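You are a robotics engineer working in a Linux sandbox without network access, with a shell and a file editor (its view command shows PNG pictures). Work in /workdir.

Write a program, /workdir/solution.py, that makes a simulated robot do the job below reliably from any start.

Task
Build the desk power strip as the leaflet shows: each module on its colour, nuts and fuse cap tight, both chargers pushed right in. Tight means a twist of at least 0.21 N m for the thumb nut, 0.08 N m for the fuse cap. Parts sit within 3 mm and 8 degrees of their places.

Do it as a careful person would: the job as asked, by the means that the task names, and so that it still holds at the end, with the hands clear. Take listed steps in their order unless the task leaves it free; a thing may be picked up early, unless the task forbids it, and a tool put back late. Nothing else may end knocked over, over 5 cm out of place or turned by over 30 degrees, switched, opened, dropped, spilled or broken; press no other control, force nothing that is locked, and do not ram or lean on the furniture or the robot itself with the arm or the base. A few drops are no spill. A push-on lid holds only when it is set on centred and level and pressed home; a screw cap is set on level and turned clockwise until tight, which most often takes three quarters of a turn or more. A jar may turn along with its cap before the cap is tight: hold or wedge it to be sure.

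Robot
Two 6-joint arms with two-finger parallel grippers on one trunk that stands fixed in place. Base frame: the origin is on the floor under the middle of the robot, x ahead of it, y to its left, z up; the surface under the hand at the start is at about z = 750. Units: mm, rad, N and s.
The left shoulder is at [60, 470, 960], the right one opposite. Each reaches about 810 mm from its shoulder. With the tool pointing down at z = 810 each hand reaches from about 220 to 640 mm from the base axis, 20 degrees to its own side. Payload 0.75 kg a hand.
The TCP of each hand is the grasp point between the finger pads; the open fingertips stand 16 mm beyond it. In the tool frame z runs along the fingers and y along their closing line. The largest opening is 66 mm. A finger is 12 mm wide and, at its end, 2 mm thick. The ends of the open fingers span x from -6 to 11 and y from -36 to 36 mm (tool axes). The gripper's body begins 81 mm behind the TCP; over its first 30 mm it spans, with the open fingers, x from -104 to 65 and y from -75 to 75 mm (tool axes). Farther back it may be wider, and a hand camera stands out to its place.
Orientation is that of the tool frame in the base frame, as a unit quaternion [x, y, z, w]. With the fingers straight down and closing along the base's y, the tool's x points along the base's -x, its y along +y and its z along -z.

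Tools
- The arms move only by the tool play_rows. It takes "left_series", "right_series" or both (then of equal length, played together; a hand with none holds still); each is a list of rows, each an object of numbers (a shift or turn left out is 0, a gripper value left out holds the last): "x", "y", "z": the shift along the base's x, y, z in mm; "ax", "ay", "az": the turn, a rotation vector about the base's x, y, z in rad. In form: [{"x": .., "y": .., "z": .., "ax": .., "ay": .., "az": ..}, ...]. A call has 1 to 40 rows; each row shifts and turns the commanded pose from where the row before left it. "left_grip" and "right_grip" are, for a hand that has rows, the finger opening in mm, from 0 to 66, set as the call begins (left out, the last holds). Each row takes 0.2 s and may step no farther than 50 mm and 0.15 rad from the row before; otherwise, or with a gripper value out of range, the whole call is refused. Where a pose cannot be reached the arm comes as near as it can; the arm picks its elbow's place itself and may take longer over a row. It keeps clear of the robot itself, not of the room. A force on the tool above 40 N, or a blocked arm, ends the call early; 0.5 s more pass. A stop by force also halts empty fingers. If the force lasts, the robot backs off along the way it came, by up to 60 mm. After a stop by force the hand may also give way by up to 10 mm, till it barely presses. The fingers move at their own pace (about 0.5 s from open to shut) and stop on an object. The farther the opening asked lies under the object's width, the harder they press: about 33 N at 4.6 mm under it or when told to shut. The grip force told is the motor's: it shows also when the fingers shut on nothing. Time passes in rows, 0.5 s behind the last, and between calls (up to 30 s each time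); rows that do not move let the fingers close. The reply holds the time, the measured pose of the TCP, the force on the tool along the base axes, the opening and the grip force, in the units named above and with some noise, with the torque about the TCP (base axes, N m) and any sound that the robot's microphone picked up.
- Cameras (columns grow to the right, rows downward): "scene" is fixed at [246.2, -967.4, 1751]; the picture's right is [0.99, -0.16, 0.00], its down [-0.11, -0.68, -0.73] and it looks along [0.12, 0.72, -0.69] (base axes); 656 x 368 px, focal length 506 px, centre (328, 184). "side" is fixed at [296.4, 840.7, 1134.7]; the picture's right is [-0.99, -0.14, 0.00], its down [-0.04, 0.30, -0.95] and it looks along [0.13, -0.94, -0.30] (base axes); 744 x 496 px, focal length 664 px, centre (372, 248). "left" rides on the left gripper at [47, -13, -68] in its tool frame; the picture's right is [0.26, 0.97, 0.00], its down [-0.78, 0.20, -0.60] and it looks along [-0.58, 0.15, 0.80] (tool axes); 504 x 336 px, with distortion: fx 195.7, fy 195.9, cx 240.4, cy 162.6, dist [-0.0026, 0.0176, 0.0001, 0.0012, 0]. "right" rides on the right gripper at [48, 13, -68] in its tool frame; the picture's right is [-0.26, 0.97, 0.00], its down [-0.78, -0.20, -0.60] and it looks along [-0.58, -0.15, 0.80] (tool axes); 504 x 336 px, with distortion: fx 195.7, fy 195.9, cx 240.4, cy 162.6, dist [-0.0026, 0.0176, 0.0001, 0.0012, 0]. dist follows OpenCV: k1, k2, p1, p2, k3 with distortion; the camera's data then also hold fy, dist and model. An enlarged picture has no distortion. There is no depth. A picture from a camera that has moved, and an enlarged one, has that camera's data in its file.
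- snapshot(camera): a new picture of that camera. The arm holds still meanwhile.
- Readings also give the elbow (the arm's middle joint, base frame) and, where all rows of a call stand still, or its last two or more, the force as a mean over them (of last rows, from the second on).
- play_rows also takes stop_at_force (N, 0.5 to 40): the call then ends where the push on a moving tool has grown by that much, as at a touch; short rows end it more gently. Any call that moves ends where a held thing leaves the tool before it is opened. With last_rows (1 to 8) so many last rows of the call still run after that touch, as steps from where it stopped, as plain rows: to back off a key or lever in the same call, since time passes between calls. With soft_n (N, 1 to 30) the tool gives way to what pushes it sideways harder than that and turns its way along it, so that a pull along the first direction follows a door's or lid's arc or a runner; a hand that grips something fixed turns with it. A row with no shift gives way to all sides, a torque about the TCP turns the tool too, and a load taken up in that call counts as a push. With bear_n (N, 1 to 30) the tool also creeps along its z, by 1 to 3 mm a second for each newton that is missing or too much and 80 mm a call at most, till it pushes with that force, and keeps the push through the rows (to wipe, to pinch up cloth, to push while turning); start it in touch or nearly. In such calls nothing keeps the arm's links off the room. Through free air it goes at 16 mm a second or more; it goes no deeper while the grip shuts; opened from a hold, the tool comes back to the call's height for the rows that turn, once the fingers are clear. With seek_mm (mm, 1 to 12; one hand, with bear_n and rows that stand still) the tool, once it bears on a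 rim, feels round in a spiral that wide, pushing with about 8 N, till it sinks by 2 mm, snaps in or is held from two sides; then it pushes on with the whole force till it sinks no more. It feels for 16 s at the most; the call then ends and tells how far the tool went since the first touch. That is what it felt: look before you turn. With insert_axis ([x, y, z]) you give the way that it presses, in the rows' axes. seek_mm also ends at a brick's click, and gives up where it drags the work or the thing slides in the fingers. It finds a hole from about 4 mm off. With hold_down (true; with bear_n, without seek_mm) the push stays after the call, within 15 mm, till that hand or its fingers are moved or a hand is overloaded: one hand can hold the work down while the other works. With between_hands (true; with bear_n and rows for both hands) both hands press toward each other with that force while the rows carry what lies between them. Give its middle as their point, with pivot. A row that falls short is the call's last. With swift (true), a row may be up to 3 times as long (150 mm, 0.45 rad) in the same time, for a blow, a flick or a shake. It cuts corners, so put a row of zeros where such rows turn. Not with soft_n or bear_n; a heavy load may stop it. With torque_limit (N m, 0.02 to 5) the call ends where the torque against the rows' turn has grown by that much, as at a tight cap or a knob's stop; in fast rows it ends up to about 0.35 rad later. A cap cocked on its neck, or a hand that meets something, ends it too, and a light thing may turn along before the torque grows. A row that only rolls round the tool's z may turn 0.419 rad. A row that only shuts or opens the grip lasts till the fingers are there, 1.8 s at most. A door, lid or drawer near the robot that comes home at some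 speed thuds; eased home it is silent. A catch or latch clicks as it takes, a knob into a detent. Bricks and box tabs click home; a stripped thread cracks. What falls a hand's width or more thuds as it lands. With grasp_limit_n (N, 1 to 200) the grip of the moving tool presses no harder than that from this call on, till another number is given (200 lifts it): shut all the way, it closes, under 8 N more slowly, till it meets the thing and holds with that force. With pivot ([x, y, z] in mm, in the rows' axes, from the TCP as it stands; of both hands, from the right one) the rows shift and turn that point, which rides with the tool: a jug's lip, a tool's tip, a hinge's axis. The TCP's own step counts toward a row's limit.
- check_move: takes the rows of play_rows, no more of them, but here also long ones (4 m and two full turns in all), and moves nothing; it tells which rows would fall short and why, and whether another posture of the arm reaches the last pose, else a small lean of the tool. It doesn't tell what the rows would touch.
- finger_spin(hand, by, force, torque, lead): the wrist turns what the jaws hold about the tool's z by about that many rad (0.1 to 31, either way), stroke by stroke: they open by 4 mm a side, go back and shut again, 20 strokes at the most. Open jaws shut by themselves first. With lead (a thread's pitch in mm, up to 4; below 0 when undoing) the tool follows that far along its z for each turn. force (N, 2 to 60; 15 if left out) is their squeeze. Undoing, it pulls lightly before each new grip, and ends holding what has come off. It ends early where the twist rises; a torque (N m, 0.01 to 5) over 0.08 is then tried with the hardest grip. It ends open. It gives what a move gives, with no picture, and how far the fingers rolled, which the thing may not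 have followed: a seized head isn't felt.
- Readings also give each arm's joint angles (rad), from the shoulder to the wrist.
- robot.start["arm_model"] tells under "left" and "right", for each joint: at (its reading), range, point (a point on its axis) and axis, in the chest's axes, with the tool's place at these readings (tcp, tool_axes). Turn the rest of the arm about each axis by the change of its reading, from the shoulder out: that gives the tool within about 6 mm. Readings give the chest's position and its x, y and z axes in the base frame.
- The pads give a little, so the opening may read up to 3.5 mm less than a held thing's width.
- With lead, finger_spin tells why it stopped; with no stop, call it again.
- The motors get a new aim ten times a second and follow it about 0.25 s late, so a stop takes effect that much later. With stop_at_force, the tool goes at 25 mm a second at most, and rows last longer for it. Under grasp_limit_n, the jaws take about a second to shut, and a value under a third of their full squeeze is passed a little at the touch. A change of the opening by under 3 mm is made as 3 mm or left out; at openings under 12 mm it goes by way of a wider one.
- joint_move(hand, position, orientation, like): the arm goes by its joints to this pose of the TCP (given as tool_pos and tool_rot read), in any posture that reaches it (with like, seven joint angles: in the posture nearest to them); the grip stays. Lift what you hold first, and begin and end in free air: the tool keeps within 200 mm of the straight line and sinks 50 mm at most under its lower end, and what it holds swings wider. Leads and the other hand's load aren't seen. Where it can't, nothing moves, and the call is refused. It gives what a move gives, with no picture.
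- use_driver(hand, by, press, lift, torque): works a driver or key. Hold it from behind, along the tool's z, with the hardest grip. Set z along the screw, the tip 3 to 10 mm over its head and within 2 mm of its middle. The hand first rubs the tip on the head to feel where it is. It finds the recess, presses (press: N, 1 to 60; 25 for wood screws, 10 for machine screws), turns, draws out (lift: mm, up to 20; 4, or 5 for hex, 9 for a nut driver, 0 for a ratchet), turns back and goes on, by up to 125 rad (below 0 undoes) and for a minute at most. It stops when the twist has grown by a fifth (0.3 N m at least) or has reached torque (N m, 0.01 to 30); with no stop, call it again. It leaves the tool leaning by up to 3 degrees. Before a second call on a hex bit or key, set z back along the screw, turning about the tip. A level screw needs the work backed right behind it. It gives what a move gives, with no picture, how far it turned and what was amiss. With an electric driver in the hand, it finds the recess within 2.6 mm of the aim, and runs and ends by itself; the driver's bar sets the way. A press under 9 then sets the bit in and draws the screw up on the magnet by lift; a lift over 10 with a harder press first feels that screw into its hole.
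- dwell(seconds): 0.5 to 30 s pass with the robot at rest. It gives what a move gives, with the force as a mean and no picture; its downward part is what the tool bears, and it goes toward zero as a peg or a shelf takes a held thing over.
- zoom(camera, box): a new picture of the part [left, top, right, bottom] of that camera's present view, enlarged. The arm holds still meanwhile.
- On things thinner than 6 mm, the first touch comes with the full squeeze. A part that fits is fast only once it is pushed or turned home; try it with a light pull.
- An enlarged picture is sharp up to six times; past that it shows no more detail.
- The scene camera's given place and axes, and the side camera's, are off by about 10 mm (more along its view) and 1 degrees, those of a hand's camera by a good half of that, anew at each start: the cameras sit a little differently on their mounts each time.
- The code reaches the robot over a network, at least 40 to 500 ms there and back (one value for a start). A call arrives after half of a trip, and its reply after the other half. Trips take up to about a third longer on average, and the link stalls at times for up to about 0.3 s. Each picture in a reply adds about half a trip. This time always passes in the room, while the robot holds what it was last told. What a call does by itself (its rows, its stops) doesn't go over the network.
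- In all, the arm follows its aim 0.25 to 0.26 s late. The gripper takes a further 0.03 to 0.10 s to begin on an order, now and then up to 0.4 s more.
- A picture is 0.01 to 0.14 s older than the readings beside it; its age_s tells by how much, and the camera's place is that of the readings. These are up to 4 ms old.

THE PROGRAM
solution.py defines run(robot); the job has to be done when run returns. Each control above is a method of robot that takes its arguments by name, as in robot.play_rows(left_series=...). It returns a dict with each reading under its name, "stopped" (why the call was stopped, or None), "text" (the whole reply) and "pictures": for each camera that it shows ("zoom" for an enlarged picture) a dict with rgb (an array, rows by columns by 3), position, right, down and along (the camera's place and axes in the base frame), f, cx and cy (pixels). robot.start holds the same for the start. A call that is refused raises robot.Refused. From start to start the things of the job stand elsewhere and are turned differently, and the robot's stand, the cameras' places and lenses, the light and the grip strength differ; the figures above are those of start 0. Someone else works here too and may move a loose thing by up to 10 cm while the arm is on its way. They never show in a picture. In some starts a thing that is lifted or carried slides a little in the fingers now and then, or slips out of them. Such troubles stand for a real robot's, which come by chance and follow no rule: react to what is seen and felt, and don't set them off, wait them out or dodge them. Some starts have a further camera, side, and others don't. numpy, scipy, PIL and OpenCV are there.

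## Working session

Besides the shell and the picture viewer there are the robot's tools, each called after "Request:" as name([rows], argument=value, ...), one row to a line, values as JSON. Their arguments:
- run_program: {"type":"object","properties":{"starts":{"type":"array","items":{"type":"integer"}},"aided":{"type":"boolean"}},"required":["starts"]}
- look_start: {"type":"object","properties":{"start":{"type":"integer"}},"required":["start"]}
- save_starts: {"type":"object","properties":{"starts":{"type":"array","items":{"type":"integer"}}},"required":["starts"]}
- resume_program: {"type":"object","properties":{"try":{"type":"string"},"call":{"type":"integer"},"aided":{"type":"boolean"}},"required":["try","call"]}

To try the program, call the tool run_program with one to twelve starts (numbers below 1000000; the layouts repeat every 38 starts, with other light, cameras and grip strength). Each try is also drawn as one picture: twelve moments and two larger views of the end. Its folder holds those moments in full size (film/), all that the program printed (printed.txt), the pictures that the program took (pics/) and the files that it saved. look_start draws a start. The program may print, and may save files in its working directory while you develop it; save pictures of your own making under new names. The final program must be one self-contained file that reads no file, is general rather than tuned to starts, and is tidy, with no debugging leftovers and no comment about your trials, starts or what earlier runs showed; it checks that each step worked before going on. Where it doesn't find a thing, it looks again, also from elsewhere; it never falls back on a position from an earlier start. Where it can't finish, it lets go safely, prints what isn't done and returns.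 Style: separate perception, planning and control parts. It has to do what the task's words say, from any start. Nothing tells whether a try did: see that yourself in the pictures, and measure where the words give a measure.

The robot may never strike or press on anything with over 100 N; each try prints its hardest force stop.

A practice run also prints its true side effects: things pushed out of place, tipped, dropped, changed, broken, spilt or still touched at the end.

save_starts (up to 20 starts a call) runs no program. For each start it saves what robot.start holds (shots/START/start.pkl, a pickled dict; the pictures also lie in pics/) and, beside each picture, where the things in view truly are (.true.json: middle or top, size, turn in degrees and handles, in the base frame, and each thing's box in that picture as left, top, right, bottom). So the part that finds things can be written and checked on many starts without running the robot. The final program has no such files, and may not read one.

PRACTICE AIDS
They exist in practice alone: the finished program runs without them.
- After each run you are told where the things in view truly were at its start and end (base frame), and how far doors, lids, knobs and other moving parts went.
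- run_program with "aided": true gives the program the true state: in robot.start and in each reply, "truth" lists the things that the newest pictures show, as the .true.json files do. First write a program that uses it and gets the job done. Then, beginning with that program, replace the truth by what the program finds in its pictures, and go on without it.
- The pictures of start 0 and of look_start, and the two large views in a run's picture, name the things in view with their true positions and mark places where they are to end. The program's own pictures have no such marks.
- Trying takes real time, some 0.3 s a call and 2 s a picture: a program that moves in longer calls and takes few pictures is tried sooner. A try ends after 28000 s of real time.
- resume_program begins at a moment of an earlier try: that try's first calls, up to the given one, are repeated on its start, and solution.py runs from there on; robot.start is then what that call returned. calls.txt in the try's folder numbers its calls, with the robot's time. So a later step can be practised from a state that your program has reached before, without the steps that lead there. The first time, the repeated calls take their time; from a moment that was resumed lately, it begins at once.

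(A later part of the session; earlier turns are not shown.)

```bash
cd /workdir; cat src/d_kit.py src/e_vision.py
```

```text
# ======================================================================================
# The kit and the robot as shapes. A part's frame has its origin under its middle.
# ======================================================================================

TABLE_Z, BOARD_Z = 750.0, 756.0
BOARD_SIZE = np.array([800.0, 340.0])
POCKETS = {"fuse module": [-140.0], "switch module": [-84.0], "socket module": [-28.0, 28.0],
           "charging module": [84.0], "network module": [140.0]}
POCKET_XS = sorted(x for xs in POCKETS.values() for x in xs)
POCKET_FLOOR, HOUSING_TOP, STUD_X, STUD_TOP = 14.2, 34.0, 195.0, 64.0
MODULE_TOP, NECK_TOP, COVER_THICKNESS = 34.0, 48.0, 12.0
PIN_Y, PIN_LENGTH = 9.5, 14.0
ON_BOARD = {"housing": (0, 35, 0), "cover": (0, 130, 0), "fuse": (270, 10, 0)}
CHARGER_STANDS = ((270, 95), (345, 95))


def board_shape():
    """The board with the stands of the chargers and the fuse."""
    shape = Shape(6.0, 60.0)
    shape.block((0, 0, -3), (*BOARD_SIZE, 6), 1.0, top=2.0, sides=0, bottom=0.6)
    shape.spacing, shape.grain = 3.0, 8.0
    for x, y in CHARGER_STANDS:
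        shape.block((x, y, 8), (36, 44, 16), top=0.7, sides=0.7, bottom=0.4)
    shape.tube(*ON_BOARD["fuse"][:2], 9.7, 0, 10, bottom=0.5)
    return shape


def ladder(shape, opening, low, high):
    """The bars of a frame with six openings."""
    middle, height = (low + high) / 2, high - low
    for sign in (-1, 1):
        shape.box((0, sign * (29 + opening[1] / 2) / 2, middle), (430, 29 - opening[1] / 2, height))
    ends = [-215] + [x + sign * opening[0] / 2 for x in POCKET_XS for sign in (-1, 1)] + [215]
    for a, b in zip(ends[::2], ends[1::2]):
        shape.box(((a + b) / 2, 0, middle), (b - a, 58, height))


def housing_shape():
    shape = Shape(3.0, 8.0)
    ladder(shape, (43.4, 46), 2.5, HOUSING_TOP)
    shape.box((0, 0, POCKET_FLOOR / 2 + 1.25), (430, 58, POCKET_FLOOR - 2.5))
    shape.frame((0, 0, HOUSING_TOP / 2 + 1.25), (430, 58, HOUSING_TOP - 2.5), sides=0.3, bottom=0.3)
    for x in POCKET_XS:
        shape.rectangle(np.array((x, 0, POCKET_FLOOR + 0.1)), (24, 24, 0), 2.0)
        shape.rectangle(np.array((x, 0, POCKET_FLOOR + 0.1)), (43.3, 45.9, 0), 0.2)
        shape.rectangle(np.array((x, 0, HOUSING_TOP)), (45, 48.3, 0), 0.3)
        shape.rectangle(np.array((x, -29.2, 18)), (26.3, 0, 9), 1.5)
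    for x in (-STUD_X, STUD_X):
        shape.tube(x, 0, 4, HOUSING_TOP, STUD_TOP - 1, top=0, bottom=0.3)
        shape.ring((x, 0, STUD_TOP), 3, 0.5)
    return shape


def cover_shape():
    shape = Shape(3.0, 8.0)
    ladder(shape, (37.1, 41.2), 0, COVER_THICKNESS)
    shape.frame((0, 0, COVER_THICKNESS / 2), (430, 58, COVER_THICKNESS), sides=0.6, bottom=0.4)
    for x in POCKET_XS:
        shape.rectangle(np.array((x, 0, COVER_THICKNESS)), (37.1, 41.2, 0))
    for x in (-STUD_X, STUD_X):
        shape.ring((x, 0, COVER_THICKNESS), 5, 1.5)
    return shape


def module_shape(kind):
    shape = Shape()
    shape.box((0, 0, 9.8), (42, 45, 19.6))
    shape.frame((0, 0, 10.8), (42, 45, 17.6), 0.5, bottom=0.5)
    shape.block((0, 0, 25), (35, 38, 18), 1.2, bottom=0)
    face = np.array((0, 0, MODULE_TOP + 0.1))
    if kind == "fuse module":
        shape.tube(0, 0, 8, MODULE_TOP, NECK_TOP - 0.6, top=0)
        shape.ring((0, 0, NECK_TOP), 7.4, 0.5)
        shape.ring((0, 0, NECK_TOP), 3.9)
    if kind == "switch module":
        shape.rectangle(face, (18, 28, 0))
        shape.block(face + 1.4 * EZ, (14, 24, 3), 0.5, sides=0, bottom=0)
    if kind == "socket module":
        shape.ring(face, 16.3, 0.3)
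    for sign in (-1, 1):
        if kind == "socket module":
            shape.ring(face + sign * PIN_Y * EY, 2.4, 2.0)
        if kind == "charging module":
            shape.rectangle(face + sign * 9 * EY, (13.3, 6, 0))
        if kind == "network module":
            shape.rectangle(face + sign * 9.4 * EY, (14.7, 11.9, 0))
    return shape


def nut_shape():
    shape = Shape(1.2)
    shape.tube(0, 0, 14, 6, 16.3, top=0, bottom=0.5)
    shape.tube(0, 0, 8.5, 0, 6, top=0, bottom=0.5)
    shape.ring((0, 0, 17), 13.3)
    shape.ring((0, 0, 17), 4.15, 1.5)
    shape.ring((0, 0, 0), 4.15)
    return shape


def fuse_shape():
    shape = Shape(0.8, 2.0)
    shape.tube(0, 0, 3.15, 0, 32, top=1.5, bottom=1.5)
    for z in (6, 26):
        shape.ring((0, 0, z), 3.15, 0.5)
    return shape


def cap_shape():
    shape = Shape(1.2)
    shape.tube(0, 0, 13, 0, 33, top=0.5)
    shape.prism(0, 0, 11.2, 33, 36)
    shape.ring((0, 0, 36), 11.2)
    shape.ring((0, 0, 0), 8.6)
    return shape


def charger_shape():
    shape = Shape(1.2)
    shape.block((0, 0, PIN_LENGTH + 20), (26, 36, 40), 4.0)
    shape.rectangle(np.array((0, 0, PIN_LENGTH + 40.1)), (4.2, 9.2, 0), 2.0)
    for y in (-PIN_Y, PIN_Y):
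        shape.tube(0, y, 2, 1, PIN_LENGTH, top=0, bottom=0.5)
    return shape


def finger_shape(sign):
    """The finger on this side of the tool's y, as it stands when the jaws are shut."""
    slices = [[(x, sign * y, z) for x in xs for y in ys] for z, xs, ys in (
        (16, (-2, 8.7), (0, 1.3)), (-27, (-24, 19.5), (4.3, 25)), (-36, (-28.5, 28), (5.2, 27.5)),
        (-46, (-32, 29.5), (6, 28)), (-56, (-27, 24), (7, 28)), (-81, (-26, 19), (7, 28)))]
    shape = Shape()
    shape.solid(np.vstack(slices[:2]))
    shape.grain = 9.0
    shape.solid(np.vstack(slices[1:5]))
    shape.solid(np.vstack(slices[4:]))
    return shape


def palm_shape(side):
    """The gripper's rail, body, camera and bracket, in the tool's frame."""
    shape = Shape(grain=14.0)
    shape.box((2.5, 0, -96), (66, 150, 30))
    shape.box((0, 0, -165), (66, 80, 110))
    shape.box((55, -13 if side == "left" else 13, -80), (24, 24, 24))
    shape.solid([(x, y, z) for y in (-25, 25) for x, z in ((-104, -112), (-90, -84), (-30, -115),
                                                         (-30, -145), (-62, -145))])
    return shape


def link_shape(length):
    shape = Shape(grain=25.0)
    shape.box((0, 0, length / 2), (64, 76, length + 60), 10.0)
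    return shape


def kit_shape():
    """The board with the housing on it."""
    shape = board_shape()
    shape.join(housing_shape(), np.array(ON_BOARD["housing"], float))
    return shape


def trunk_shape():
    """The plate that the arms stand on, and its post."""
    shape = Shape(grain=400.0)
    shape.box((-30, 0, 805), (420, 1220, 60))
    shape.prism(-200, 0, 45, 835, 1400)
    return shape


def foot_shape():
    """The base of an arm, about its shoulder."""
    shape = Shape(grain=400.0)
    shape.prism(0, 0, 80, -127, 30)
    return shape


SHAPES = {"board": board_shape(), "kit": kit_shape(), "housing": housing_shape(),
          "cover": cover_shape(), "nut": nut_shape(), "fuse": fuse_shape(), "cap": cap_shape(),
          "charger": charger_shape(), **{kind: module_shape(kind) for kind in POCKETS}}
FINGERS = {sign: finger_shape(sign) for sign in (-1, 1)}
PALMS = {side: palm_shape(side) for side in SIDES}
LINK = link_shape(FOREARM)
TRUNK = (trunk_shape(), np.eye(4))
FEET = {side: (foot_shape(), pose(SHOULDER[side])) for side in SIDES}


def gripper_bodies(side, tool, opening):
    """The two fingers and the palm, each as a shape with its pose."""
    fingers = [(FINGERS[sign], shifted(tool, tool[:3, 1] * sign * opening / 2)) for sign in (-1, 1)]
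    return fingers + [(PALMS[side], tool)]


def link_bodies(side, q):
    """The forearm and the upper arm."""
    _, points, axes = chain(side, q)
    bodies = []
    for a, b, across in ((points[2], points[3], axes[4]), (points[1], points[2], axes[1])):
        along = unit(b - a)
        bodies.append((LINK, pose(a, np.c_[cross(across, along), across, along])))
    return bodies


def arm_bodies(side, q, opening):
    return gripper_bodies(side, forward(side, q), opening) + link_bodies(side, q)


# ======================================================================================
# Perception: pictures, and poses fitted to the edges in them.
# ======================================================================================

class View:
    """A picture, the camera's pose, and the bodies of the robot that stand in the way."""

    def __init__(self, picture, camera):
        self.camera = camera
        self.rgb = picture["rgb"]
        self.size = np.array(self.rgb.shape[1::-1])
        axes = np.c_[picture["right"], picture["down"], picture["along"]]
        self.read = pose(picture["position"], Rotation.from_matrix(axes).as_matrix())
        self.pose = self.read
        self.focal = np.array([picture["f"], picture.get("fy", picture["f"])])
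        self.centre = np.array([picture["cx"], picture["cy"]]) - 0.5
        self.dist = picture.get("dist")
        self.joints, self.openings = {}, {}
        self.robot = []

    @property
    def eye(self):
        return self.pose[:3, 3]

    def smooth(self):
        return cv2.GaussianBlur(self.rgb.astype(np.float32), (0, 0), 0.7)

    def field(self, blur):
        """Where edges are and which way they run: the gradient's doubled angle, blurred."""
        gx, gy = cv2.Sobel(self.smooth, -1, 1, 0) / 8, cv2.Sobel(self.smooth, -1, 0, 1) / 8
        xx, yy, xy = (gx * gx).sum(2), (gy * gy).sum(2), (gx * gy).sum(2)
        return cv2.GaussianBlur(np.dstack([xx - yy, 2 * xy]) / (xx + yy + 25)[..., None], (0, 0), blur)

    def project(self, points):
        """Pixels of points; what lies behind the camera lands far outside the picture."""
        local = (points - self.eye) @ self.pose[:3, :3]
        depth = local[..., 2:]
        flat = np.where(depth > 5, np.clip(local[..., :2] / np.maximum(depth, 5), -9, 9), 9)
        if self.dist is not None:
            k1, k2, p1, p2, k3 = self.dist
            x, y = flat[..., :1], flat[..., 1:]
            r2 = np.minimum(x * x + y * y, 4)
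            skew = np.concatenate([2 * p1 * x * y + p2 * (r2 + 2 * x * x),
                                   p1 * (r2 + 2 * y * y) + 2 * p2 * x * y], -1)
            flat = flat * (1 + r2 * (k1 + r2 * (k2 + r2 * k3))) + skew
        return flat * self.focal + self.centre

    def inside(self, pixels, border=2):
        return ((pixels >= border) & (pixels <= self.size - 1 - border)).all(-1)

    def look_up(self, image, pixels):
        """The image's values at the pixels, zero outside of it."""
        index = np.clip(np.rint(pixels).astype(int), 0, self.size - 1)
        values = image[index[..., 1], index[..., 0]]
        return values * self.inside(pixels, 0).reshape(values.shape[:pixels.ndim - 1] + (1,) * (image.ndim - 2))

    def scale(self, point):
        """Pixels a millimetre at this point."""
        return self.focal[0] / max(20.0, (point - self.eye) @ self.pose[:3, 2])

    def shows(self, points, others=(), margin=1.5):
        """Which points are in the picture, with neither the robot nor the other bodies before them."""
        shown = self.inside(self.project(points))
        for bodies, grow in ((self.robot, margin), (others, -0.1)):
            for shape, T in bodies:
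                if shown.any():
                    back = inverse(T)
                    shown[shown] = ~shape.hides(apply(back, points[shown]), apply(back, self.eye), grow)
        return shown


def visible_edges(view, shape, T, others=(), margin=1.5, most=400):
    """Places, tangents and weights of the shape's edge points that the view shows."""
    eye = apply(inverse(T), view.eye)
    points, tangents, weights = shape.edges(eye)
    kept = np.flatnonzero((weights > 0) & view.inside(view.project(apply(T, points))))
    kept = kept[::1 + len(kept) // (2 * most)]
    kept = kept[~shape.hides(points[kept], eye, -0.15)]
    kept = kept[view.shows(apply(T, points[kept]), others, margin)]
    return apply(T, points[kept]), tangents[kept] @ T[:3, :3].T, weights[kept]


class Match:
    """For each visible edge point of a shape, the nearest edges in the picture, across it."""

    def __init__(self, view, shape, T, reach, others=(), margin=1.5):
        """reach is how far to search, in pixels."""
        self.view = view
        self.points, tangents, self.weights = visible_edges(view, shape, T, others, margin)
        self.count = len(self.points)
        self.across = unit(cross(self.points - view.eye, tangents))
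        if self.count:
            self._measure(tangents, reach)

    def _measure(self, tangents, reach):
        view = self.view
        pixels = view.project(self.points)
        along = unit(view.project(self.points + 0.1 * tangents) - pixels)
        normal = np.c_[-along[:, 1], along[:, 0]]
        gain = ((view.project(self.points + 0.1 * self.across) - pixels) * normal).sum(1) / 0.1
        self.across *= np.sign(gain)[:, None]
        self.gain = np.maximum(np.abs(gain), 1e-3)
        step = 0.5 if reach < 8 else 1.0
        offsets = np.arange(-reach - 2 * step, reach + 2.1 * step, step)
        profile = 0
        for slide in (-1.5, 0, 1.5):
            at = ((pixels + slide * along)[:, None] + offsets[:, None] * normal[:, None]).astype(np.float32)
            profile += cv2.remap(view.smooth, at[..., 0], at[..., 1], cv2.INTER_LINEAR,
                                 borderMode=cv2.BORDER_REPLICATE) / 3
        slope = np.linalg.norm(profile[:, 2:] - profile[:, :-2], axis=2) / (2 * step)
        before, here, after = slope[:, :-2], slope[:, 1:-1], slope[:, 2:]
        peaks = np.where((here >= before) & (here > after), here, 0)
        best = np.argsort(-peaks, axis=1)[:, :4]
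        shift = 0.5 * step * (before - after) / np.minimum(before - 2 * here + after, -1e-6)
        self.offsets = np.take_along_axis(offsets[2:-2] + np.clip(shift, -step, step), best, 1)
        self.strengths = np.clip((np.take_along_axis(peaks, best, 1) - 1.5) / 8, 0, 1) ** 0.5

    def rates(self, centre):
        """Pixels that each point moves across its edge as the shape shifts and turns about centre."""
        return np.c_[self.across, cross(self.points - centre, self.across)] * self.gain[:, None]

    def weigh(self, moved, width):
        """The offsets left to the likeliest edges once the points have moved, and the trust in them."""
        left = self.offsets - moved[:, None]
        trust = self.strengths / (1 + (left / (width + 0.12 * self.gain[:, None])) ** 2) ** 2
        rows, best = np.arange(self.count), trust.argmax(1)
        return left[rows, best], trust[rows, best]

    def precision(self):
        """Each point's weight as a measurement; the points of one picture err together."""
        return self.weights / (0.35 ** 2 + (0.12 * self.gain) ** 2) * min(1.0, 40 / self.weights.sum())


def solve(terms, information, offset, widths):
    """The step of the unknowns that best fits the matches, given their prior.

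    A term is a match and how far its points move with each unknown. Returns the step, its
    information, and the share of the edges that then lie on edges in the pictures.
    """
    step = np.zeros(len(offset))
    for width in widths:
        total, pull, found, count = information.copy(), -information @ (offset + step), 0.0, 1e-9
        for match, rates in terms:
            left, trust = match.weigh(rates @ step, width)
            weighted = rates.T * (trust * match.precision())
            total += weighted @ rates
            pull += weighted @ left
            share = min(1.0, 60 / match.weights.sum())
            found += share * match.weights @ match.weigh(rates @ step, 1.2)[1]
            count += share * match.weights.sum()
        step += np.linalg.solve(total, pull)
    return step, total, found / count


Fit = collections.namedtuple("Fit", "pose support spread count")
JITTER = 1.2e-3


def fit_pose(shape, T, views, sigma, reach, others=(), centre=None, axes=None, margin=1.5, start=None):
    """Fits a shape's pose to the views.

    The prior is T with the standard deviations sigma (shift, turn; in the given axes) about
    centre, a point of the shape. The search begins at start and reaches so many millimetres.
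    The result's spread is the covariance of that shift and turn in the base's axes.
    """
    pivot = pose(shape.centre if centre is None else centre)
    prior = T @ pivot
    now = prior if start is None else start @ pivot
    frame = np.kron(np.eye(2), np.eye(3) if axes is None else axes)
    information = np.diag(np.r_[np.zeros(6), np.full(2 * len(views), JITTER ** -2)])
    information[:6, :6] = frame @ np.diag(np.array(sigma, float) ** -2) @ frame.T
    for share in (1.0, 0.6, 0.3, 0.0):
        terms, widest = [], 0
        for k, view in enumerate(views):
            pixels = min(24.0, 2.5 + share * reach * view.scale(now[:3, 3]))
            match = Match(view, shape, now @ inverse(pivot), pixels, others, margin)
            if match.count > 3:
                rates = np.zeros((match.count, len(information)))
                rates[:, :6] = match.rates(now[:3, 3])
                rates[:, 6 + 2 * k:8 + 2 * k] = match.rates(view.eye)[:, 3:] @ view.pose[:3, :2]
                terms.append((match, rates))
                widest = max(widest, pixels)
        offset = np.r_[difference(now, prior), np.zeros(2 * len(views))]
        step, total, support = solve(terms, information, offset, np.geomspace(max(widest, 1), 0.9 + share, 6))
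        now = nudged(now, step[:6])
    count = sum(match.count for match, _ in terms)
    return Fit(now @ inverse(pivot), support, np.linalg.inv(total)[:6, :6], count)
```

```bash
cd /workdir; cat src/f_rig.py src/h_world.py src/n_survey.py
```

```text
# ======================================================================================
# Perception: what the readings of the arms and the cameras are off by.
# ======================================================================================

def tool_reading(reply, side):
    return pose(reply[side + "_tool_pos"], Rotation.from_quat(reply[side + "_tool_rot"]).as_matrix())


class Rig:
    """The errors of each arm's joint zeros and camera mount, and of the fixed cameras' poses."""

    BLOCKS = {"left": slice(0, 12), "right": slice(12, 24), "scene": slice(24, 30), "side": slice(30, 36)}
    ARM_SIGMA = np.r_[np.array([0.5, 0.5, 0.5, 2.0, 2.0, 3.5]) * DEG, 5, 5, 5, np.full(3, 0.5 * DEG)]
    FIXED_SIGMA = np.r_[15, 15, 25, np.full(3, 1.2 * DEG)]
    SIGMA = np.r_[ARM_SIGMA, ARM_SIGMA, FIXED_SIGMA, FIXED_SIGMA]
    PLANAR = np.eye(6)[:, [0, 1, 5]]

    def __init__(self, start):
        self.errors = np.zeros(len(self.SIGMA))
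        self.mounts = {side: inverse(tool_reading(start, side)) @ View(start["pictures"][side], side).read
                       for side in SIDES}

    def zeros(self, side):
        return self.errors[self.BLOCKS[side]][:6]

    def mount(self, side):
        """The hand camera's true pose in the tool's frame."""
        return self.mounts[side] @ nudged(np.eye(4), self.errors[self.BLOCKS[side]][6:])

    def view(self, picture, camera, readings):
        view = View(picture, camera)
        for side in SIDES:
            tool = view.read @ inverse(self.mounts[side]) if side == camera else tool_reading(readings, side)
            view.joints[side] = joints_for(side, tool)
            view.openings[side] = readings[side + "_opening"]
        self.place(view)
        return view

    def tool(self, view, side):
        """Where a hand was when the picture was taken."""
        return forward(side, view.joints[side] + self.zeros(side))

    def place(self, view):
        """Gives a view its true pose and the robot's bodies, as far as they are known by now."""
        if view.camera in SIDES:
            view.pose = self.tool(view, view.camera) @ self.mount(view.camera)
        else:
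            view.pose = view.read @ nudged(np.eye(4), self.errors[self.BLOCKS[view.camera]])
        view.robot = [TRUNK, *FEET.values()]
        for side in SIDES:
            bodies = arm_bodies(side, view.joints[side] + self.zeros(side), view.openings[side])
            view.robot += bodies[:2] if side == view.camera else bodies

    def _rates(self, view):
        """How the camera shifts and turns about its eye with each of the errors."""
        rates = np.zeros((6, len(self.errors)))
        block = np.kron(np.eye(2), view.pose[:3, :3])
        if view.camera in SIDES:
            q = view.joints[view.camera] + self.zeros(view.camera)
            block = np.c_[jacobian(view.camera, q, view.eye), block]
        rates[:, self.BLOCKS[view.camera]] = block
        return rates

    def agree_with(self, locks, board):
        """Sets the errors so that the views, each locked onto the kit by itself, agree on the board."""
        size = len(self.errors)
        prior = np.diag(np.r_[self.SIGMA, 100, 100, 0.3] ** -2.0)
        for width in (100, 30, 10, 5, 3, 3):
            total, pull = prior.copy(), -prior @ np.r_[self.errors, 0, 0, 0]
            for view, in_kit in locks:
                self.place(view)
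                left = difference(board @ in_kit, view.pose)
                carried = np.eye(6)
                carried[:3, 5] = cross(EZ, view.eye - board[:3, 3])
                rates = np.c_[self._rates(view), -carried @ self.PLANAR]
                reach = norm(view.eye - board[:3, 3]) / 300
                weights = np.repeat([1.5 * reach ** 2, 0.005 * reach], 3) ** -2.0
                weights /= 1 + weights @ left ** 2 / width ** 2
                total += rates.T * weights @ rates
                pull += rates.T * weights @ left
            step = np.linalg.solve(total, pull)
            self.errors += step[:size]
            board = nudged(board, self.PLANAR @ step[size:])
        return board

    def adjust(self, views, parts, reach):
        """Fits the errors, and the places of parts that lie flat, to all edges in the views."""
        size = len(self.errors)
        sigma = np.r_[self.SIGMA, np.tile([20, 20, 0.05], len(parts)), np.full(2 * len(views), JITTER / 2)]
        terms = []
        for k, view in enumerate(views):
            self.place(view)
            for n, part in enumerate(parts):
                others = [other.body for other in parts if other is not part and other.kind != "board"]
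                match = Match(view, part.shape, part.pose, reach, others, 1.0 + reach / 3)
                if match.count > 10:
                    about_eye = match.rates(view.eye)
                    rates = np.zeros((match.count, len(sigma)))
                    rates[:, :size] = -about_eye @ self._rates(view)
                    rates[:, size + 3 * n:][:, :3] = match.rates(part.pose[:3, 3]) @ self.PLANAR
                    rates[:, size + 3 * len(parts) + 2 * k:][:, :2] = about_eye[:, 3:] @ view.pose[:3, :2]
                    terms.append((match, rates))
        offset = np.r_[self.errors, np.zeros(len(sigma) - size)]
        step, _, support = solve(terms, np.diag(sigma ** -2.0), offset, np.geomspace(reach, reach / 3, 4))
        self.errors += step[:size]
        for n, part in enumerate(parts):
            part.pose = nudged(part.pose, self.PLANAR @ step[size + 3 * n:][:3])
        for view in views:
            self.place(view)
        return support


def greenness(rgb):
    """How much each pixel looks like the board."""
    r, g, b = np.moveaxis(np.log(cv2.blur(rgb, (3, 3)).astype(np.float32) + 8), -1, 0)
    return np.clip((np.minimum(g - r, 3 * (g - b)) - 0.12) / 0.15, 0, 1)


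def rough_board(views):
    """The board's pose, within a few centimetres, from where the views show green on the table."""
    cell, xs, ys = 10.0, np.arange(-200, 1100, 10.0), np.arange(-900, 900, 10.0)
    grid = np.stack(np.meshgrid(xs, ys, [BOARD_Z], indexing="ij"), -1).reshape(-1, 3)
    votes = 0
    for view in views:
        green = view.look_up(greenness(view.rgb), view.project(grid))
        votes = votes + np.where(view.shows(grid, margin=8.0), green - 0.3, 0)
    votes = votes.reshape(len(xs), len(ys)).astype(np.float32)
    offsets = np.stack(np.meshgrid(*[np.arange(-45, 46) * cell] * 2, indexing="ij"), -1)
    found = []
    for yaw in np.arange(-120, -59, 2) * DEG:
        within = (np.abs(offsets @ about_z(yaw)[:2, :2]) < BOARD_SIZE / 2).all(-1).astype(np.float32)
        score = cv2.filter2D(votes, -1, within, borderType=cv2.BORDER_CONSTANT)
        i, j = np.unravel_index(score.argmax(), score.shape)
        found.append((score[i, j], xs[i], ys[j], yaw))
    _, x, y, yaw = max(found)
    return flat_pose(x, y, BOARD_Z, yaw)


def lock_on_kit(view, board, spread):
    """The camera's pose in the board's frame if the view shows the kit, searched for within spread."""
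    kit = SHAPES["kit"]
    points, tangents, weights = visible_edges(view, kit, board, margin=6.0, most=150)
    if len(points) < 30:
        return None
    along = unit(view.project(points + tangents) - view.project(points))
    expected = np.c_[along[:, 1] ** 2 - along[:, 0] ** 2, -2 * along[:, 0] * along[:, 1]] * weights[:, None]
    steps = np.linspace(-spread, spread, 19)
    turns = np.array(list(itertools.product(steps, steps, steps[::3]))) @ view.pose[:3, :3].T
    turned = (points - view.eye) @ Rotation.from_rotvec(turns).as_matrix().transpose(0, 2, 1) + view.eye
    field = view.field(round(max(1.5, 0.1 * spread * view.focal[0])))
    scores = (view.look_up(field, view.project(turned)) * expected).sum((1, 2))

    def refined(start):
        return fit_pose(kit, start, [view], np.repeat([25, 0.06], 3), 0.05 * norm(points.mean(0) - view.eye),
                        centre=apply(inverse(start), view.eye), margin=6.0)

    fits = []
    for _ in range(3):
        best = turns[scores.argmax()]
        scores[np.linalg.norm(turns - best, axis=1) < spread / 2.5] = -np.inf
        fits.append(refined(pose(view.eye) @ turn(best) @ pose(-view.eye) @ board))
    best = max(fits, key=lambda fit: fit.support).pose
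    fits += [refined(best @ pose(sign * (POCKET_XS[1] - POCKET_XS[0]) * EX)) for sign in (-1, 1)]
    fit = max(fits, key=lambda fit: fit.support)
    return inverse(fit.pose) @ view.pose if fit.support > 0.45 and fit.count > 80 else None


# ======================================================================================
# Planning: the things in the room, and free ways between them.
# ======================================================================================

class Part:
    """A thing of the kit. While it is held, its pose follows from the hand's and the grip."""

    def __init__(self, kind, T=None):
        self.kind, self.shape = kind, SHAPES[kind]
        self.pose = T
        self.fitted = False

    @property
    def body(self):
        return self.shape, self.pose

    @property
    def middle(self):
        return apply(self.pose, self.shape.centre)


def slab(*corners):
    """The solid between two heights, each given as (z, least x, most x, least y, most y)."""
    shape = Shape(grain=4000.0)
    shape.solid([(x, y, z) for z, *ends in corners for x in ends[:2] for y in ends[2:]])
    return shape


# In the board's frame: the table, the room left to the leaflet and to what stands beside it,
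# and the room in which the loose parts lie.
TABLE = slab((-100, -1500, 1500, -190, 900), (-6, -1500, 1500, -190, 900))
LEAFLET = slab((-6, -300, 200, 215, 900), (270, -300, 200, 345, 900))
BACKDROP = slab((-6, -1500, 1500, 315, 900), (400, -1500, 1500, 315, 900))
UNEXPLORED = slab((-6, -560, 560, -190, 300), (75, -560, 560, -190, 300))


def clearance(bodies, obstacles, enough=20.0):
    """How near the bodies come to the obstacles, up to enough. Coarse bodies count as thicker."""
    least = enough
    for obstacle, place in obstacles:
        back = inverse(place)
        for shape, T in bodies:
            within, thicker = back @ T, max(0.0, 0.5 * shape.grain - 4.5)
            outside = np.maximum(np.abs(apply(within, shape.centre) - obstacle.centre) - obstacle.half, 0)
            if norm(outside) - shape.radius - thicker < least:
                least = obstacle.gap(apply(within, shape.skin), least + thicker) - thicker
    return least


MOST_STRETCH, LEAST_STRETCH = 593.0, 230.0


def reachable(side, T, spare=0.0):
    """The joint angles for a pose of the tool, or None if the arm doesn't get there with ease."""
    if not LEAST_STRETCH < stretch(side, T) < MOST_STRETCH - spare:
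        return None
    q = joints_for(side, T)
    easy = (q > JOINT_LOW + 0.17).all() and (q < JOINT_HIGH - 0.17).all() and q[4] > 0.25 and abs(q[3]) < 2.0
    return q if easy else None


def drawn_in(side, T, spare=10.0):
    """The pose, shifted level toward the shoulder as far as it takes to be within reach."""
    wrist = T[:3, 3] - HAND * T[:3, 2] - SHOULDER[side]
    most = math.sqrt(max((MOST_STRETCH - spare) ** 2 - wrist[2] ** 2, 1.0))
    return shifted(T, np.r_[wrist[:2], 0] * min(0.0, most / norm(wrist[:2]) - 1))


def between(a, b, step=10.0, angle=0.06):
    """Poses on the straight way from a (left out) to b."""
    way = difference(b, a)
    count = max(1, math.ceil(norm(way[:3]) / step), math.ceil(norm(way[3:]) / angle))
    return [nudged(a, way * k / count) for k in range(1, count + 1)]


def joint_line(a, b):
    """Joint angles on the way from a (left out) to b, in steps that move the gripper by little."""
    count = max(1, math.ceil(norm((b - a) * (600, 600, 400, 200, 220, 130)) / 22))
    return [a + (b - a) * k / count for k in range(1, count + 1)]


def free_way(side, start, goal, bodies_at, obstacles):
    """Joint angles from start to goal along which the arm and its load keep clear, or None."""
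    ends = [(q, clearance(bodies_at(q), obstacles, 22.0)) for q in (start, goal)]
    tools = [forward(side, q) for q in (start, goal)]

    def needed(q):
        here = forward(side, q)
        away = [np.abs(difference(here, tool)) @ (1, 1, 1, 60, 60, 60) for tool in tools]
        return min(18.0, *(room - 1.5 + 0.12 * way for (_, room), way in zip(ends, away)))

    def raised(tool, lift):
        return joints_for(side, drawn_in(side, shifted(tool, lift * EZ)))

    routes = [[]] + [[raised(tool, lift) for tool in tools] for lift in (40, 90, 160)]
    chance = np.random.default_rng(0)
    for _ in range(40):
        shifts = chance.normal((-60, 0, 100), (70, 80, 50), (2, 3))
        routes.append([joints_for(side, drawn_in(side, shifted(tool, by))) for tool, by in zip(tools, shifts)])
    for route in routes:
        corners = [start] + route + [goal]
        way = [q for a, b in zip(corners, corners[1:]) for q in joint_line(a, b)]
        if all(((q > JOINT_LOW) & (q < JOINT_HIGH)).all() for q in route) and all(
                clearance(bodies_at(q), obstacles, 20.0) >= needed(q) for q in way):
            return way
    return None


# ======================================================================================
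# The survey: look at the board from many sides and learn what the readings are off by.
# ======================================================================================

# Where to look (along the board toward the hand's own end, across it), from how far,
# and the tool's roll, lean and sideways lean in degrees.
SURVEY = ((120, 20, 320, 0, -10, 0), (330, 60, 290, 45, 0, 0), (330, 60, 260, -55, 15, 0),
          (220, 60, 230, -110, 10, 20), (60, -70, 270, -70, 0, 0), (20, 35, 270, 0, 40, 0),
          (-30, -50, 280, 50, 15, 0), (110, 35, 220, 105, 20, -20), (300, 70, 250, 100, -10, 10),
          (170, 35, 210, 10, 0, -25), (150, 35, 220, -30, 30, 25))


def survey(cell):
    """Calibrates the rig on the board and the housing, and returns the views that were taken."""
    rig, locks, views = cell.rig, [], []
    cell.board.pose = rough_board(cell.first_views)

    def lock(view):
        sure = sum(other.camera == view.camera for other, _ in locks) > 2 or view.camera not in SIDES
        found = lock_on_kit(view, cell.board.pose, (4 if sure else 9) * DEG)
        if found is not None:
            locks.append((view, found))
            cell.board.pose = rig.agree_with(locks, cell.board.pose)

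    for view in sorted(cell.first_views, key=lambda view: view.camera in SIDES):
        lock(view)
    for side in ("right", "left"):
        hand, sign = cell.hands[side], OUTWARD[side]
        cell.park(cell.hands[OTHER[side]])
        for along, across, distance, roll, lean, sideways in SURVEY:
            target = apply(cell.board.pose, (-sign * along, across, 20))
            rotation = attitude(side, target, sign * roll * DEG, lean * DEG, sign * sideways * DEG)
            goal = drawn_in(side, watching(rig.mount(side), target, distance, rotation), 25.0)
            q = reachable(side, goal)
            if q is not None and clearance(hand.bodies(q), cell.obstacles(hand)) > 15:
                cell.travel(hand, goal)
                views.append(cell.picture(side))
                lock(views[-1])
        if sum(view.camera == side for view, _ in locks) < 5:
            raise Trouble(f"the {side} hand's camera did not make out the board")
    cell.park(cell.hands["left"])
    corners = [(x, y, 0) for x in (-500, 500) for y in (-200, 240)]
    for camera in cell.fixed_cameras:
        views.append(cell.picture(camera, apply(cell.board.pose, corners)))
        lock(views[-1])
    cell.housing.pose = cell.board.pose @ pose(ON_BOARD["housing"])
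    for reach in (7, 5, 3.5, 2.5, 2.5):
        support = rig.adjust(views, [cell.board, cell.housing], reach)
    if support < 0.5:
        raise Trouble("the pictures do not agree on the board")
    return views
```

```bash
cd /workdir; cat src/k_hand.py src/m_cell.py
```

```text
# ======================================================================================
# Control: one arm, moved by its true pose.
# ======================================================================================

class Trouble(Exception):
    """A step did not work."""


class Link:
    """The robot and its latest readings."""

    def __init__(self, robot):
        self.robot = robot
        self.readings = dict(robot.start)

    def call(self, name, **arguments):
        try:
            reply = getattr(self.robot, name)(**arguments)
        except self.robot.Refused as refusal:
            raise Trouble(f"{name} was refused: {refusal}") from refusal
        self.readings.update((key, value) for key, value in reply.items() if key != "pictures")
        return reply


def as_row(step):
    return dict(zip(("x", "y", "z", "ax", "ay", "az"), map(float, step)))


class Hand:
    """An arm. Its soft joints rest off their aim by a sag, give or take the slack of their friction."""

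    SAG = np.array([0.0, -2.7, -1.1, -12.0, -4.0, 0.0]) * 1e-3
    SLACK = np.array([2.4, 3.5, 6.0, 1.5, 1.7, 2.4]) * 1e-3
    LOADED_SLACK = np.array([0.0, 1.25, 0.0, 2.0, 2.0, 0.0]) * 1e-3

    def __init__(self, side, link, rig):
        self.side, self.link, self.rig = side, link, rig
        self.load, self.grip, self.grasp = None, None, None
        self.forget_aim()

    def reading(self, name):
        return self.link.readings[f"{self.side}_{name}"]

    @property
    def read_joints(self):
        return joints_for(self.side, tool_reading(self.link.readings, self.side))

    @read_joints.setter
    def read_joints(self, q):
        T = forward(self.side, q)
        self.link.readings[self.side + "_tool_pos"] = T[:3, 3]
        self.link.readings[self.side + "_tool_rot"] = Rotation.from_matrix(T[:3, :3]).as_quat()

    @property
    def joints(self):
        return self.read_joints + self.rig.zeros(self.side)

    @property
    def pose(self):
        return forward(self.side, self.joints)

    @property
    def opening(self):
        return self.reading("opening")

    def bodies(self, q=None):
        """The arm and its load at these joint angles, or as they stand."""
        q = self.joints if q is None else q
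        load = [(self.load.shape, forward(self.side, q) @ self.grip)] if self.load else []
        return arm_bodies(self.side, q, self.opening) + load

    def play(self, q):
        """The sag and the slack of the joints at these angles."""
        torques = weight_torques(self.side, q)
        return self.SAG * torques, self.SLACK + self.LOADED_SLACK * np.abs(torques)

    def rows(self, way, pace, extra=0.0):
        """The rows that take the joints along the way, each pulled through its slack, and the aims."""
        last = self.joints
        sag, slack = self.play(last)
        side = np.clip((self.aim - self.read_joints - sag) / slack, -1, 1)
        aims = [self.aim]
        for q in way:
            side = np.clip(side + (q - last) / 0.003, -1, 1)
            last = q
            sag, slack = self.play(q)
            aims.append(q - self.rig.zeros(self.side) + sag + side * slack + extra)
        aims = np.array(aims)
        aims[:, 2] = np.maximum(aims[:, 2], ELBOW_BEND + 0.15)
        poses = [forward(self.side, aim) for aim in aims]
        steps = np.array([difference(b, a) for a, b in zip(poses, poses[1:])])
        lengths = np.maximum(np.linalg.norm(steps[:, :3], axis=1) / pace, np.linalg.norm(steps[:, 3:], axis=1) / 0.12)
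        marks = np.r_[0, np.cumsum(lengths + 1e-9)]
        count = math.ceil(marks[-1])
        shares = np.arange(1, count + 1) / count
        if count > 3:
            count = math.ceil(1.2 * count)
            shares = np.arange(1, count + 1) / count
            shares = np.interp(shares, (0, 0.15, 0.85, 1), (0, 0.08, 0.92, 1))
        aims = np.array([np.interp(shares * marks[-1], marks, column) for column in aims.T]).T
        poses = poses[:1] + [forward(self.side, aim) for aim in aims]
        return [as_row(difference(b, a)) for a, b in zip(poses, poses[1:])], aims

    def follow(self, way, pace=30.0, touching=False, extra=0.0, **options):
        """Moves the joints along the way. Returns why the robot stopped early, if it did."""
        start = self.joints
        rows, aims = self.rows(way, pace, extra)
        for first in range(0, len(rows), 40):
            reply = self.link.call("play_rows", **{self.side + "_series": rows[first:first + 40]}, **options)
            if reply["stopped"]:
                self.forget_aim()
                return reply["stopped"]
        self.aim = aims[-1]
        if not touching:
            self.correct_aim(way[-1] - (way[-2] if len(way) > 1 else start), way[-1] - start)
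        return None

    def correct_aim(self, last_step, whole_way):
        """In free air, a joint that was driven far rests at the end of its slack, and any within it."""
        sag, slack = self.play(self.joints)
        middle = self.read_joints + sag
        driven = (np.abs(last_step) > 0.006) & (last_step * whole_way > 0)
        self.aim = np.where(driven, middle + np.sign(last_step) * slack,
                            np.clip(self.aim, middle - slack, middle + slack))

    def forget_aim(self):
        """After the robot has moved by itself, its aim is taken to lie where the arm rests."""
        self.aim = self.read_joints + self.play(self.joints)[0]

    def glide(self, goal, pace=15.0, **options):
        """Moves the tool straight to the goal."""
        return self.follow([joints_for(self.side, T) for T in between(self.pose, goal)], pace, **options)

    def set_opening(self, opening, rests=1, **options):
        rows = [as_row(np.zeros(6))] * rests
        self.link.call("play_rows", **{self.side + "_series": rows, self.side + "_grip": float(opening)}, **options)


# ======================================================================================
# The work cell: both hands, the cameras, and what is known of the room.
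# ======================================================================================

DOWN = np.diag([-1.0, 1.0, -1.0])
OPEN = 66.0
OTHER = {"left": "right", "right": "left"}
OUTWARD = {"left": 1, "right": -1}


def attitude(side, target, roll=0.0, lean=0.0, sideways=0.0):
    """The tool's rotation: down, rolled, then leaned away from the shoulder and to the side."""
    heading = math.atan2(*(target - SHOULDER[side])[1::-1])
    return about_z(heading) @ rot((sideways, -lean, 0)) @ about_z(roll) @ DOWN


def watching(mount, target, distance, rotation):
    """The tool's pose from which its camera sees the target just beyond the fingertips."""
    eye = mount[:3, 3]
    return pose(target - rotation @ (eye + distance * unit((12, 0, 22) - eye)), rotation)


class Cell:
    def __init__(self, robot):
        self.link = Link(robot)
        self.rig = Rig(robot.start)
        self.hands = {side: Hand(side, self.link, self.rig) for side in SIDES}
        self.fixed_cameras = [name for name in ("scene", "side") if name in robot.start["pictures"]]
        self.first_views = [self.rig.view(picture, name, robot.start)
                            for name, picture in robot.start["pictures"].items() if name in Rig.BLOCKS]
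        self.frames = {view.camera: view for view in self.first_views}
        self.board, self.housing = Part("board"), Part("housing")
        self.parts = []
        self.explored = False

    def of_kind(self, kind):
        return [part for part in self.parts if part.kind == kind]

    def holder(self, part):
        return next((hand for hand in self.hands.values() if hand.load is part), None)

    def things(self, *but):
        """The bodies of the kit where they are, but for these parts."""
        for hand in self.hands.values():
            if hand.load:
                hand.load.pose = hand.pose @ hand.grip
        return [part.body for part in [self.board, self.housing] + self.parts
                if part.pose is not None and part not in but]

    def room(self, side):
        """What a hand must keep clear of besides the kit and the other arm."""
        shapes = (TABLE, LEAFLET, BACKDROP) + (() if self.explored else (UNEXPLORED,))
        return [(shape, self.board.pose) for shape in shapes] + [TRUNK, FEET[OTHER[side]]]

    def obstacles(self, hand, *but):
        other = self.hands[OTHER[hand.side]]
        return (self.room(hand.side) + self.things(hand.load, *but)
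                + arm_bodies(other.side, other.joints, other.opening))

    def travel(self, hand, goal, **options):
        """Takes a hand through free air to a pose."""
        way = free_way(hand.side, hand.joints, joints_for(hand.side, goal), hand.bodies, self.obstacles(hand))
        if way is None:
            raise Trouble(f"no free way for the {hand.side} hand")
        stopped = hand.follow(way, 30.0 if hand.load else 42.0, **options)
        if stopped:
            raise Trouble(f"the {hand.side} hand was stopped on its way: {stopped}")

    def park(self, hand):
        """Takes a hand out of the other's way."""
        goal = pose((340, OUTWARD[hand.side] * 490, 1010), DOWN)
        if norm(hand.pose[:3, 3] - goal[:3, 3]) > 30:
            self.travel(hand, goal)

    def picture(self, camera, points=None):
        """A new view from a camera: the whole of it, or enlarged to take in the points."""
        if points is None:
            picture = self.link.call("snapshot", camera=camera)["pictures"][camera]
        else:
            frame = copy.copy(self.frames[camera])
            if camera in SIDES:
                frame.pose = self.hands[camera].pose @ self.rig.mount(camera)
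            else:
                self.rig.place(frame)
            pixels = np.clip(frame.project(points), 0, frame.size)
            size = frame.size * np.clip((np.ptp(pixels, axis=0) / frame.size).max(), 1 / 6, 1)
            corner = np.clip((pixels.min(0) + pixels.max(0) - size) / 2, 0, frame.size - size)
            box = [int(edge) for edge in np.r_[corner, corner + size]]
            picture = self.link.call("zoom", camera=camera, box=box)["pictures"]["zoom"]
        view = self.rig.view(picture, camera, self.link.readings)
        if camera in SIDES:
            self.hands[camera].read_joints = view.joints[camera]
        return view


def around(point, radius):
    """Six points that span a ball."""
    return point + radius * np.vstack([np.eye(3), -np.eye(3)])
```

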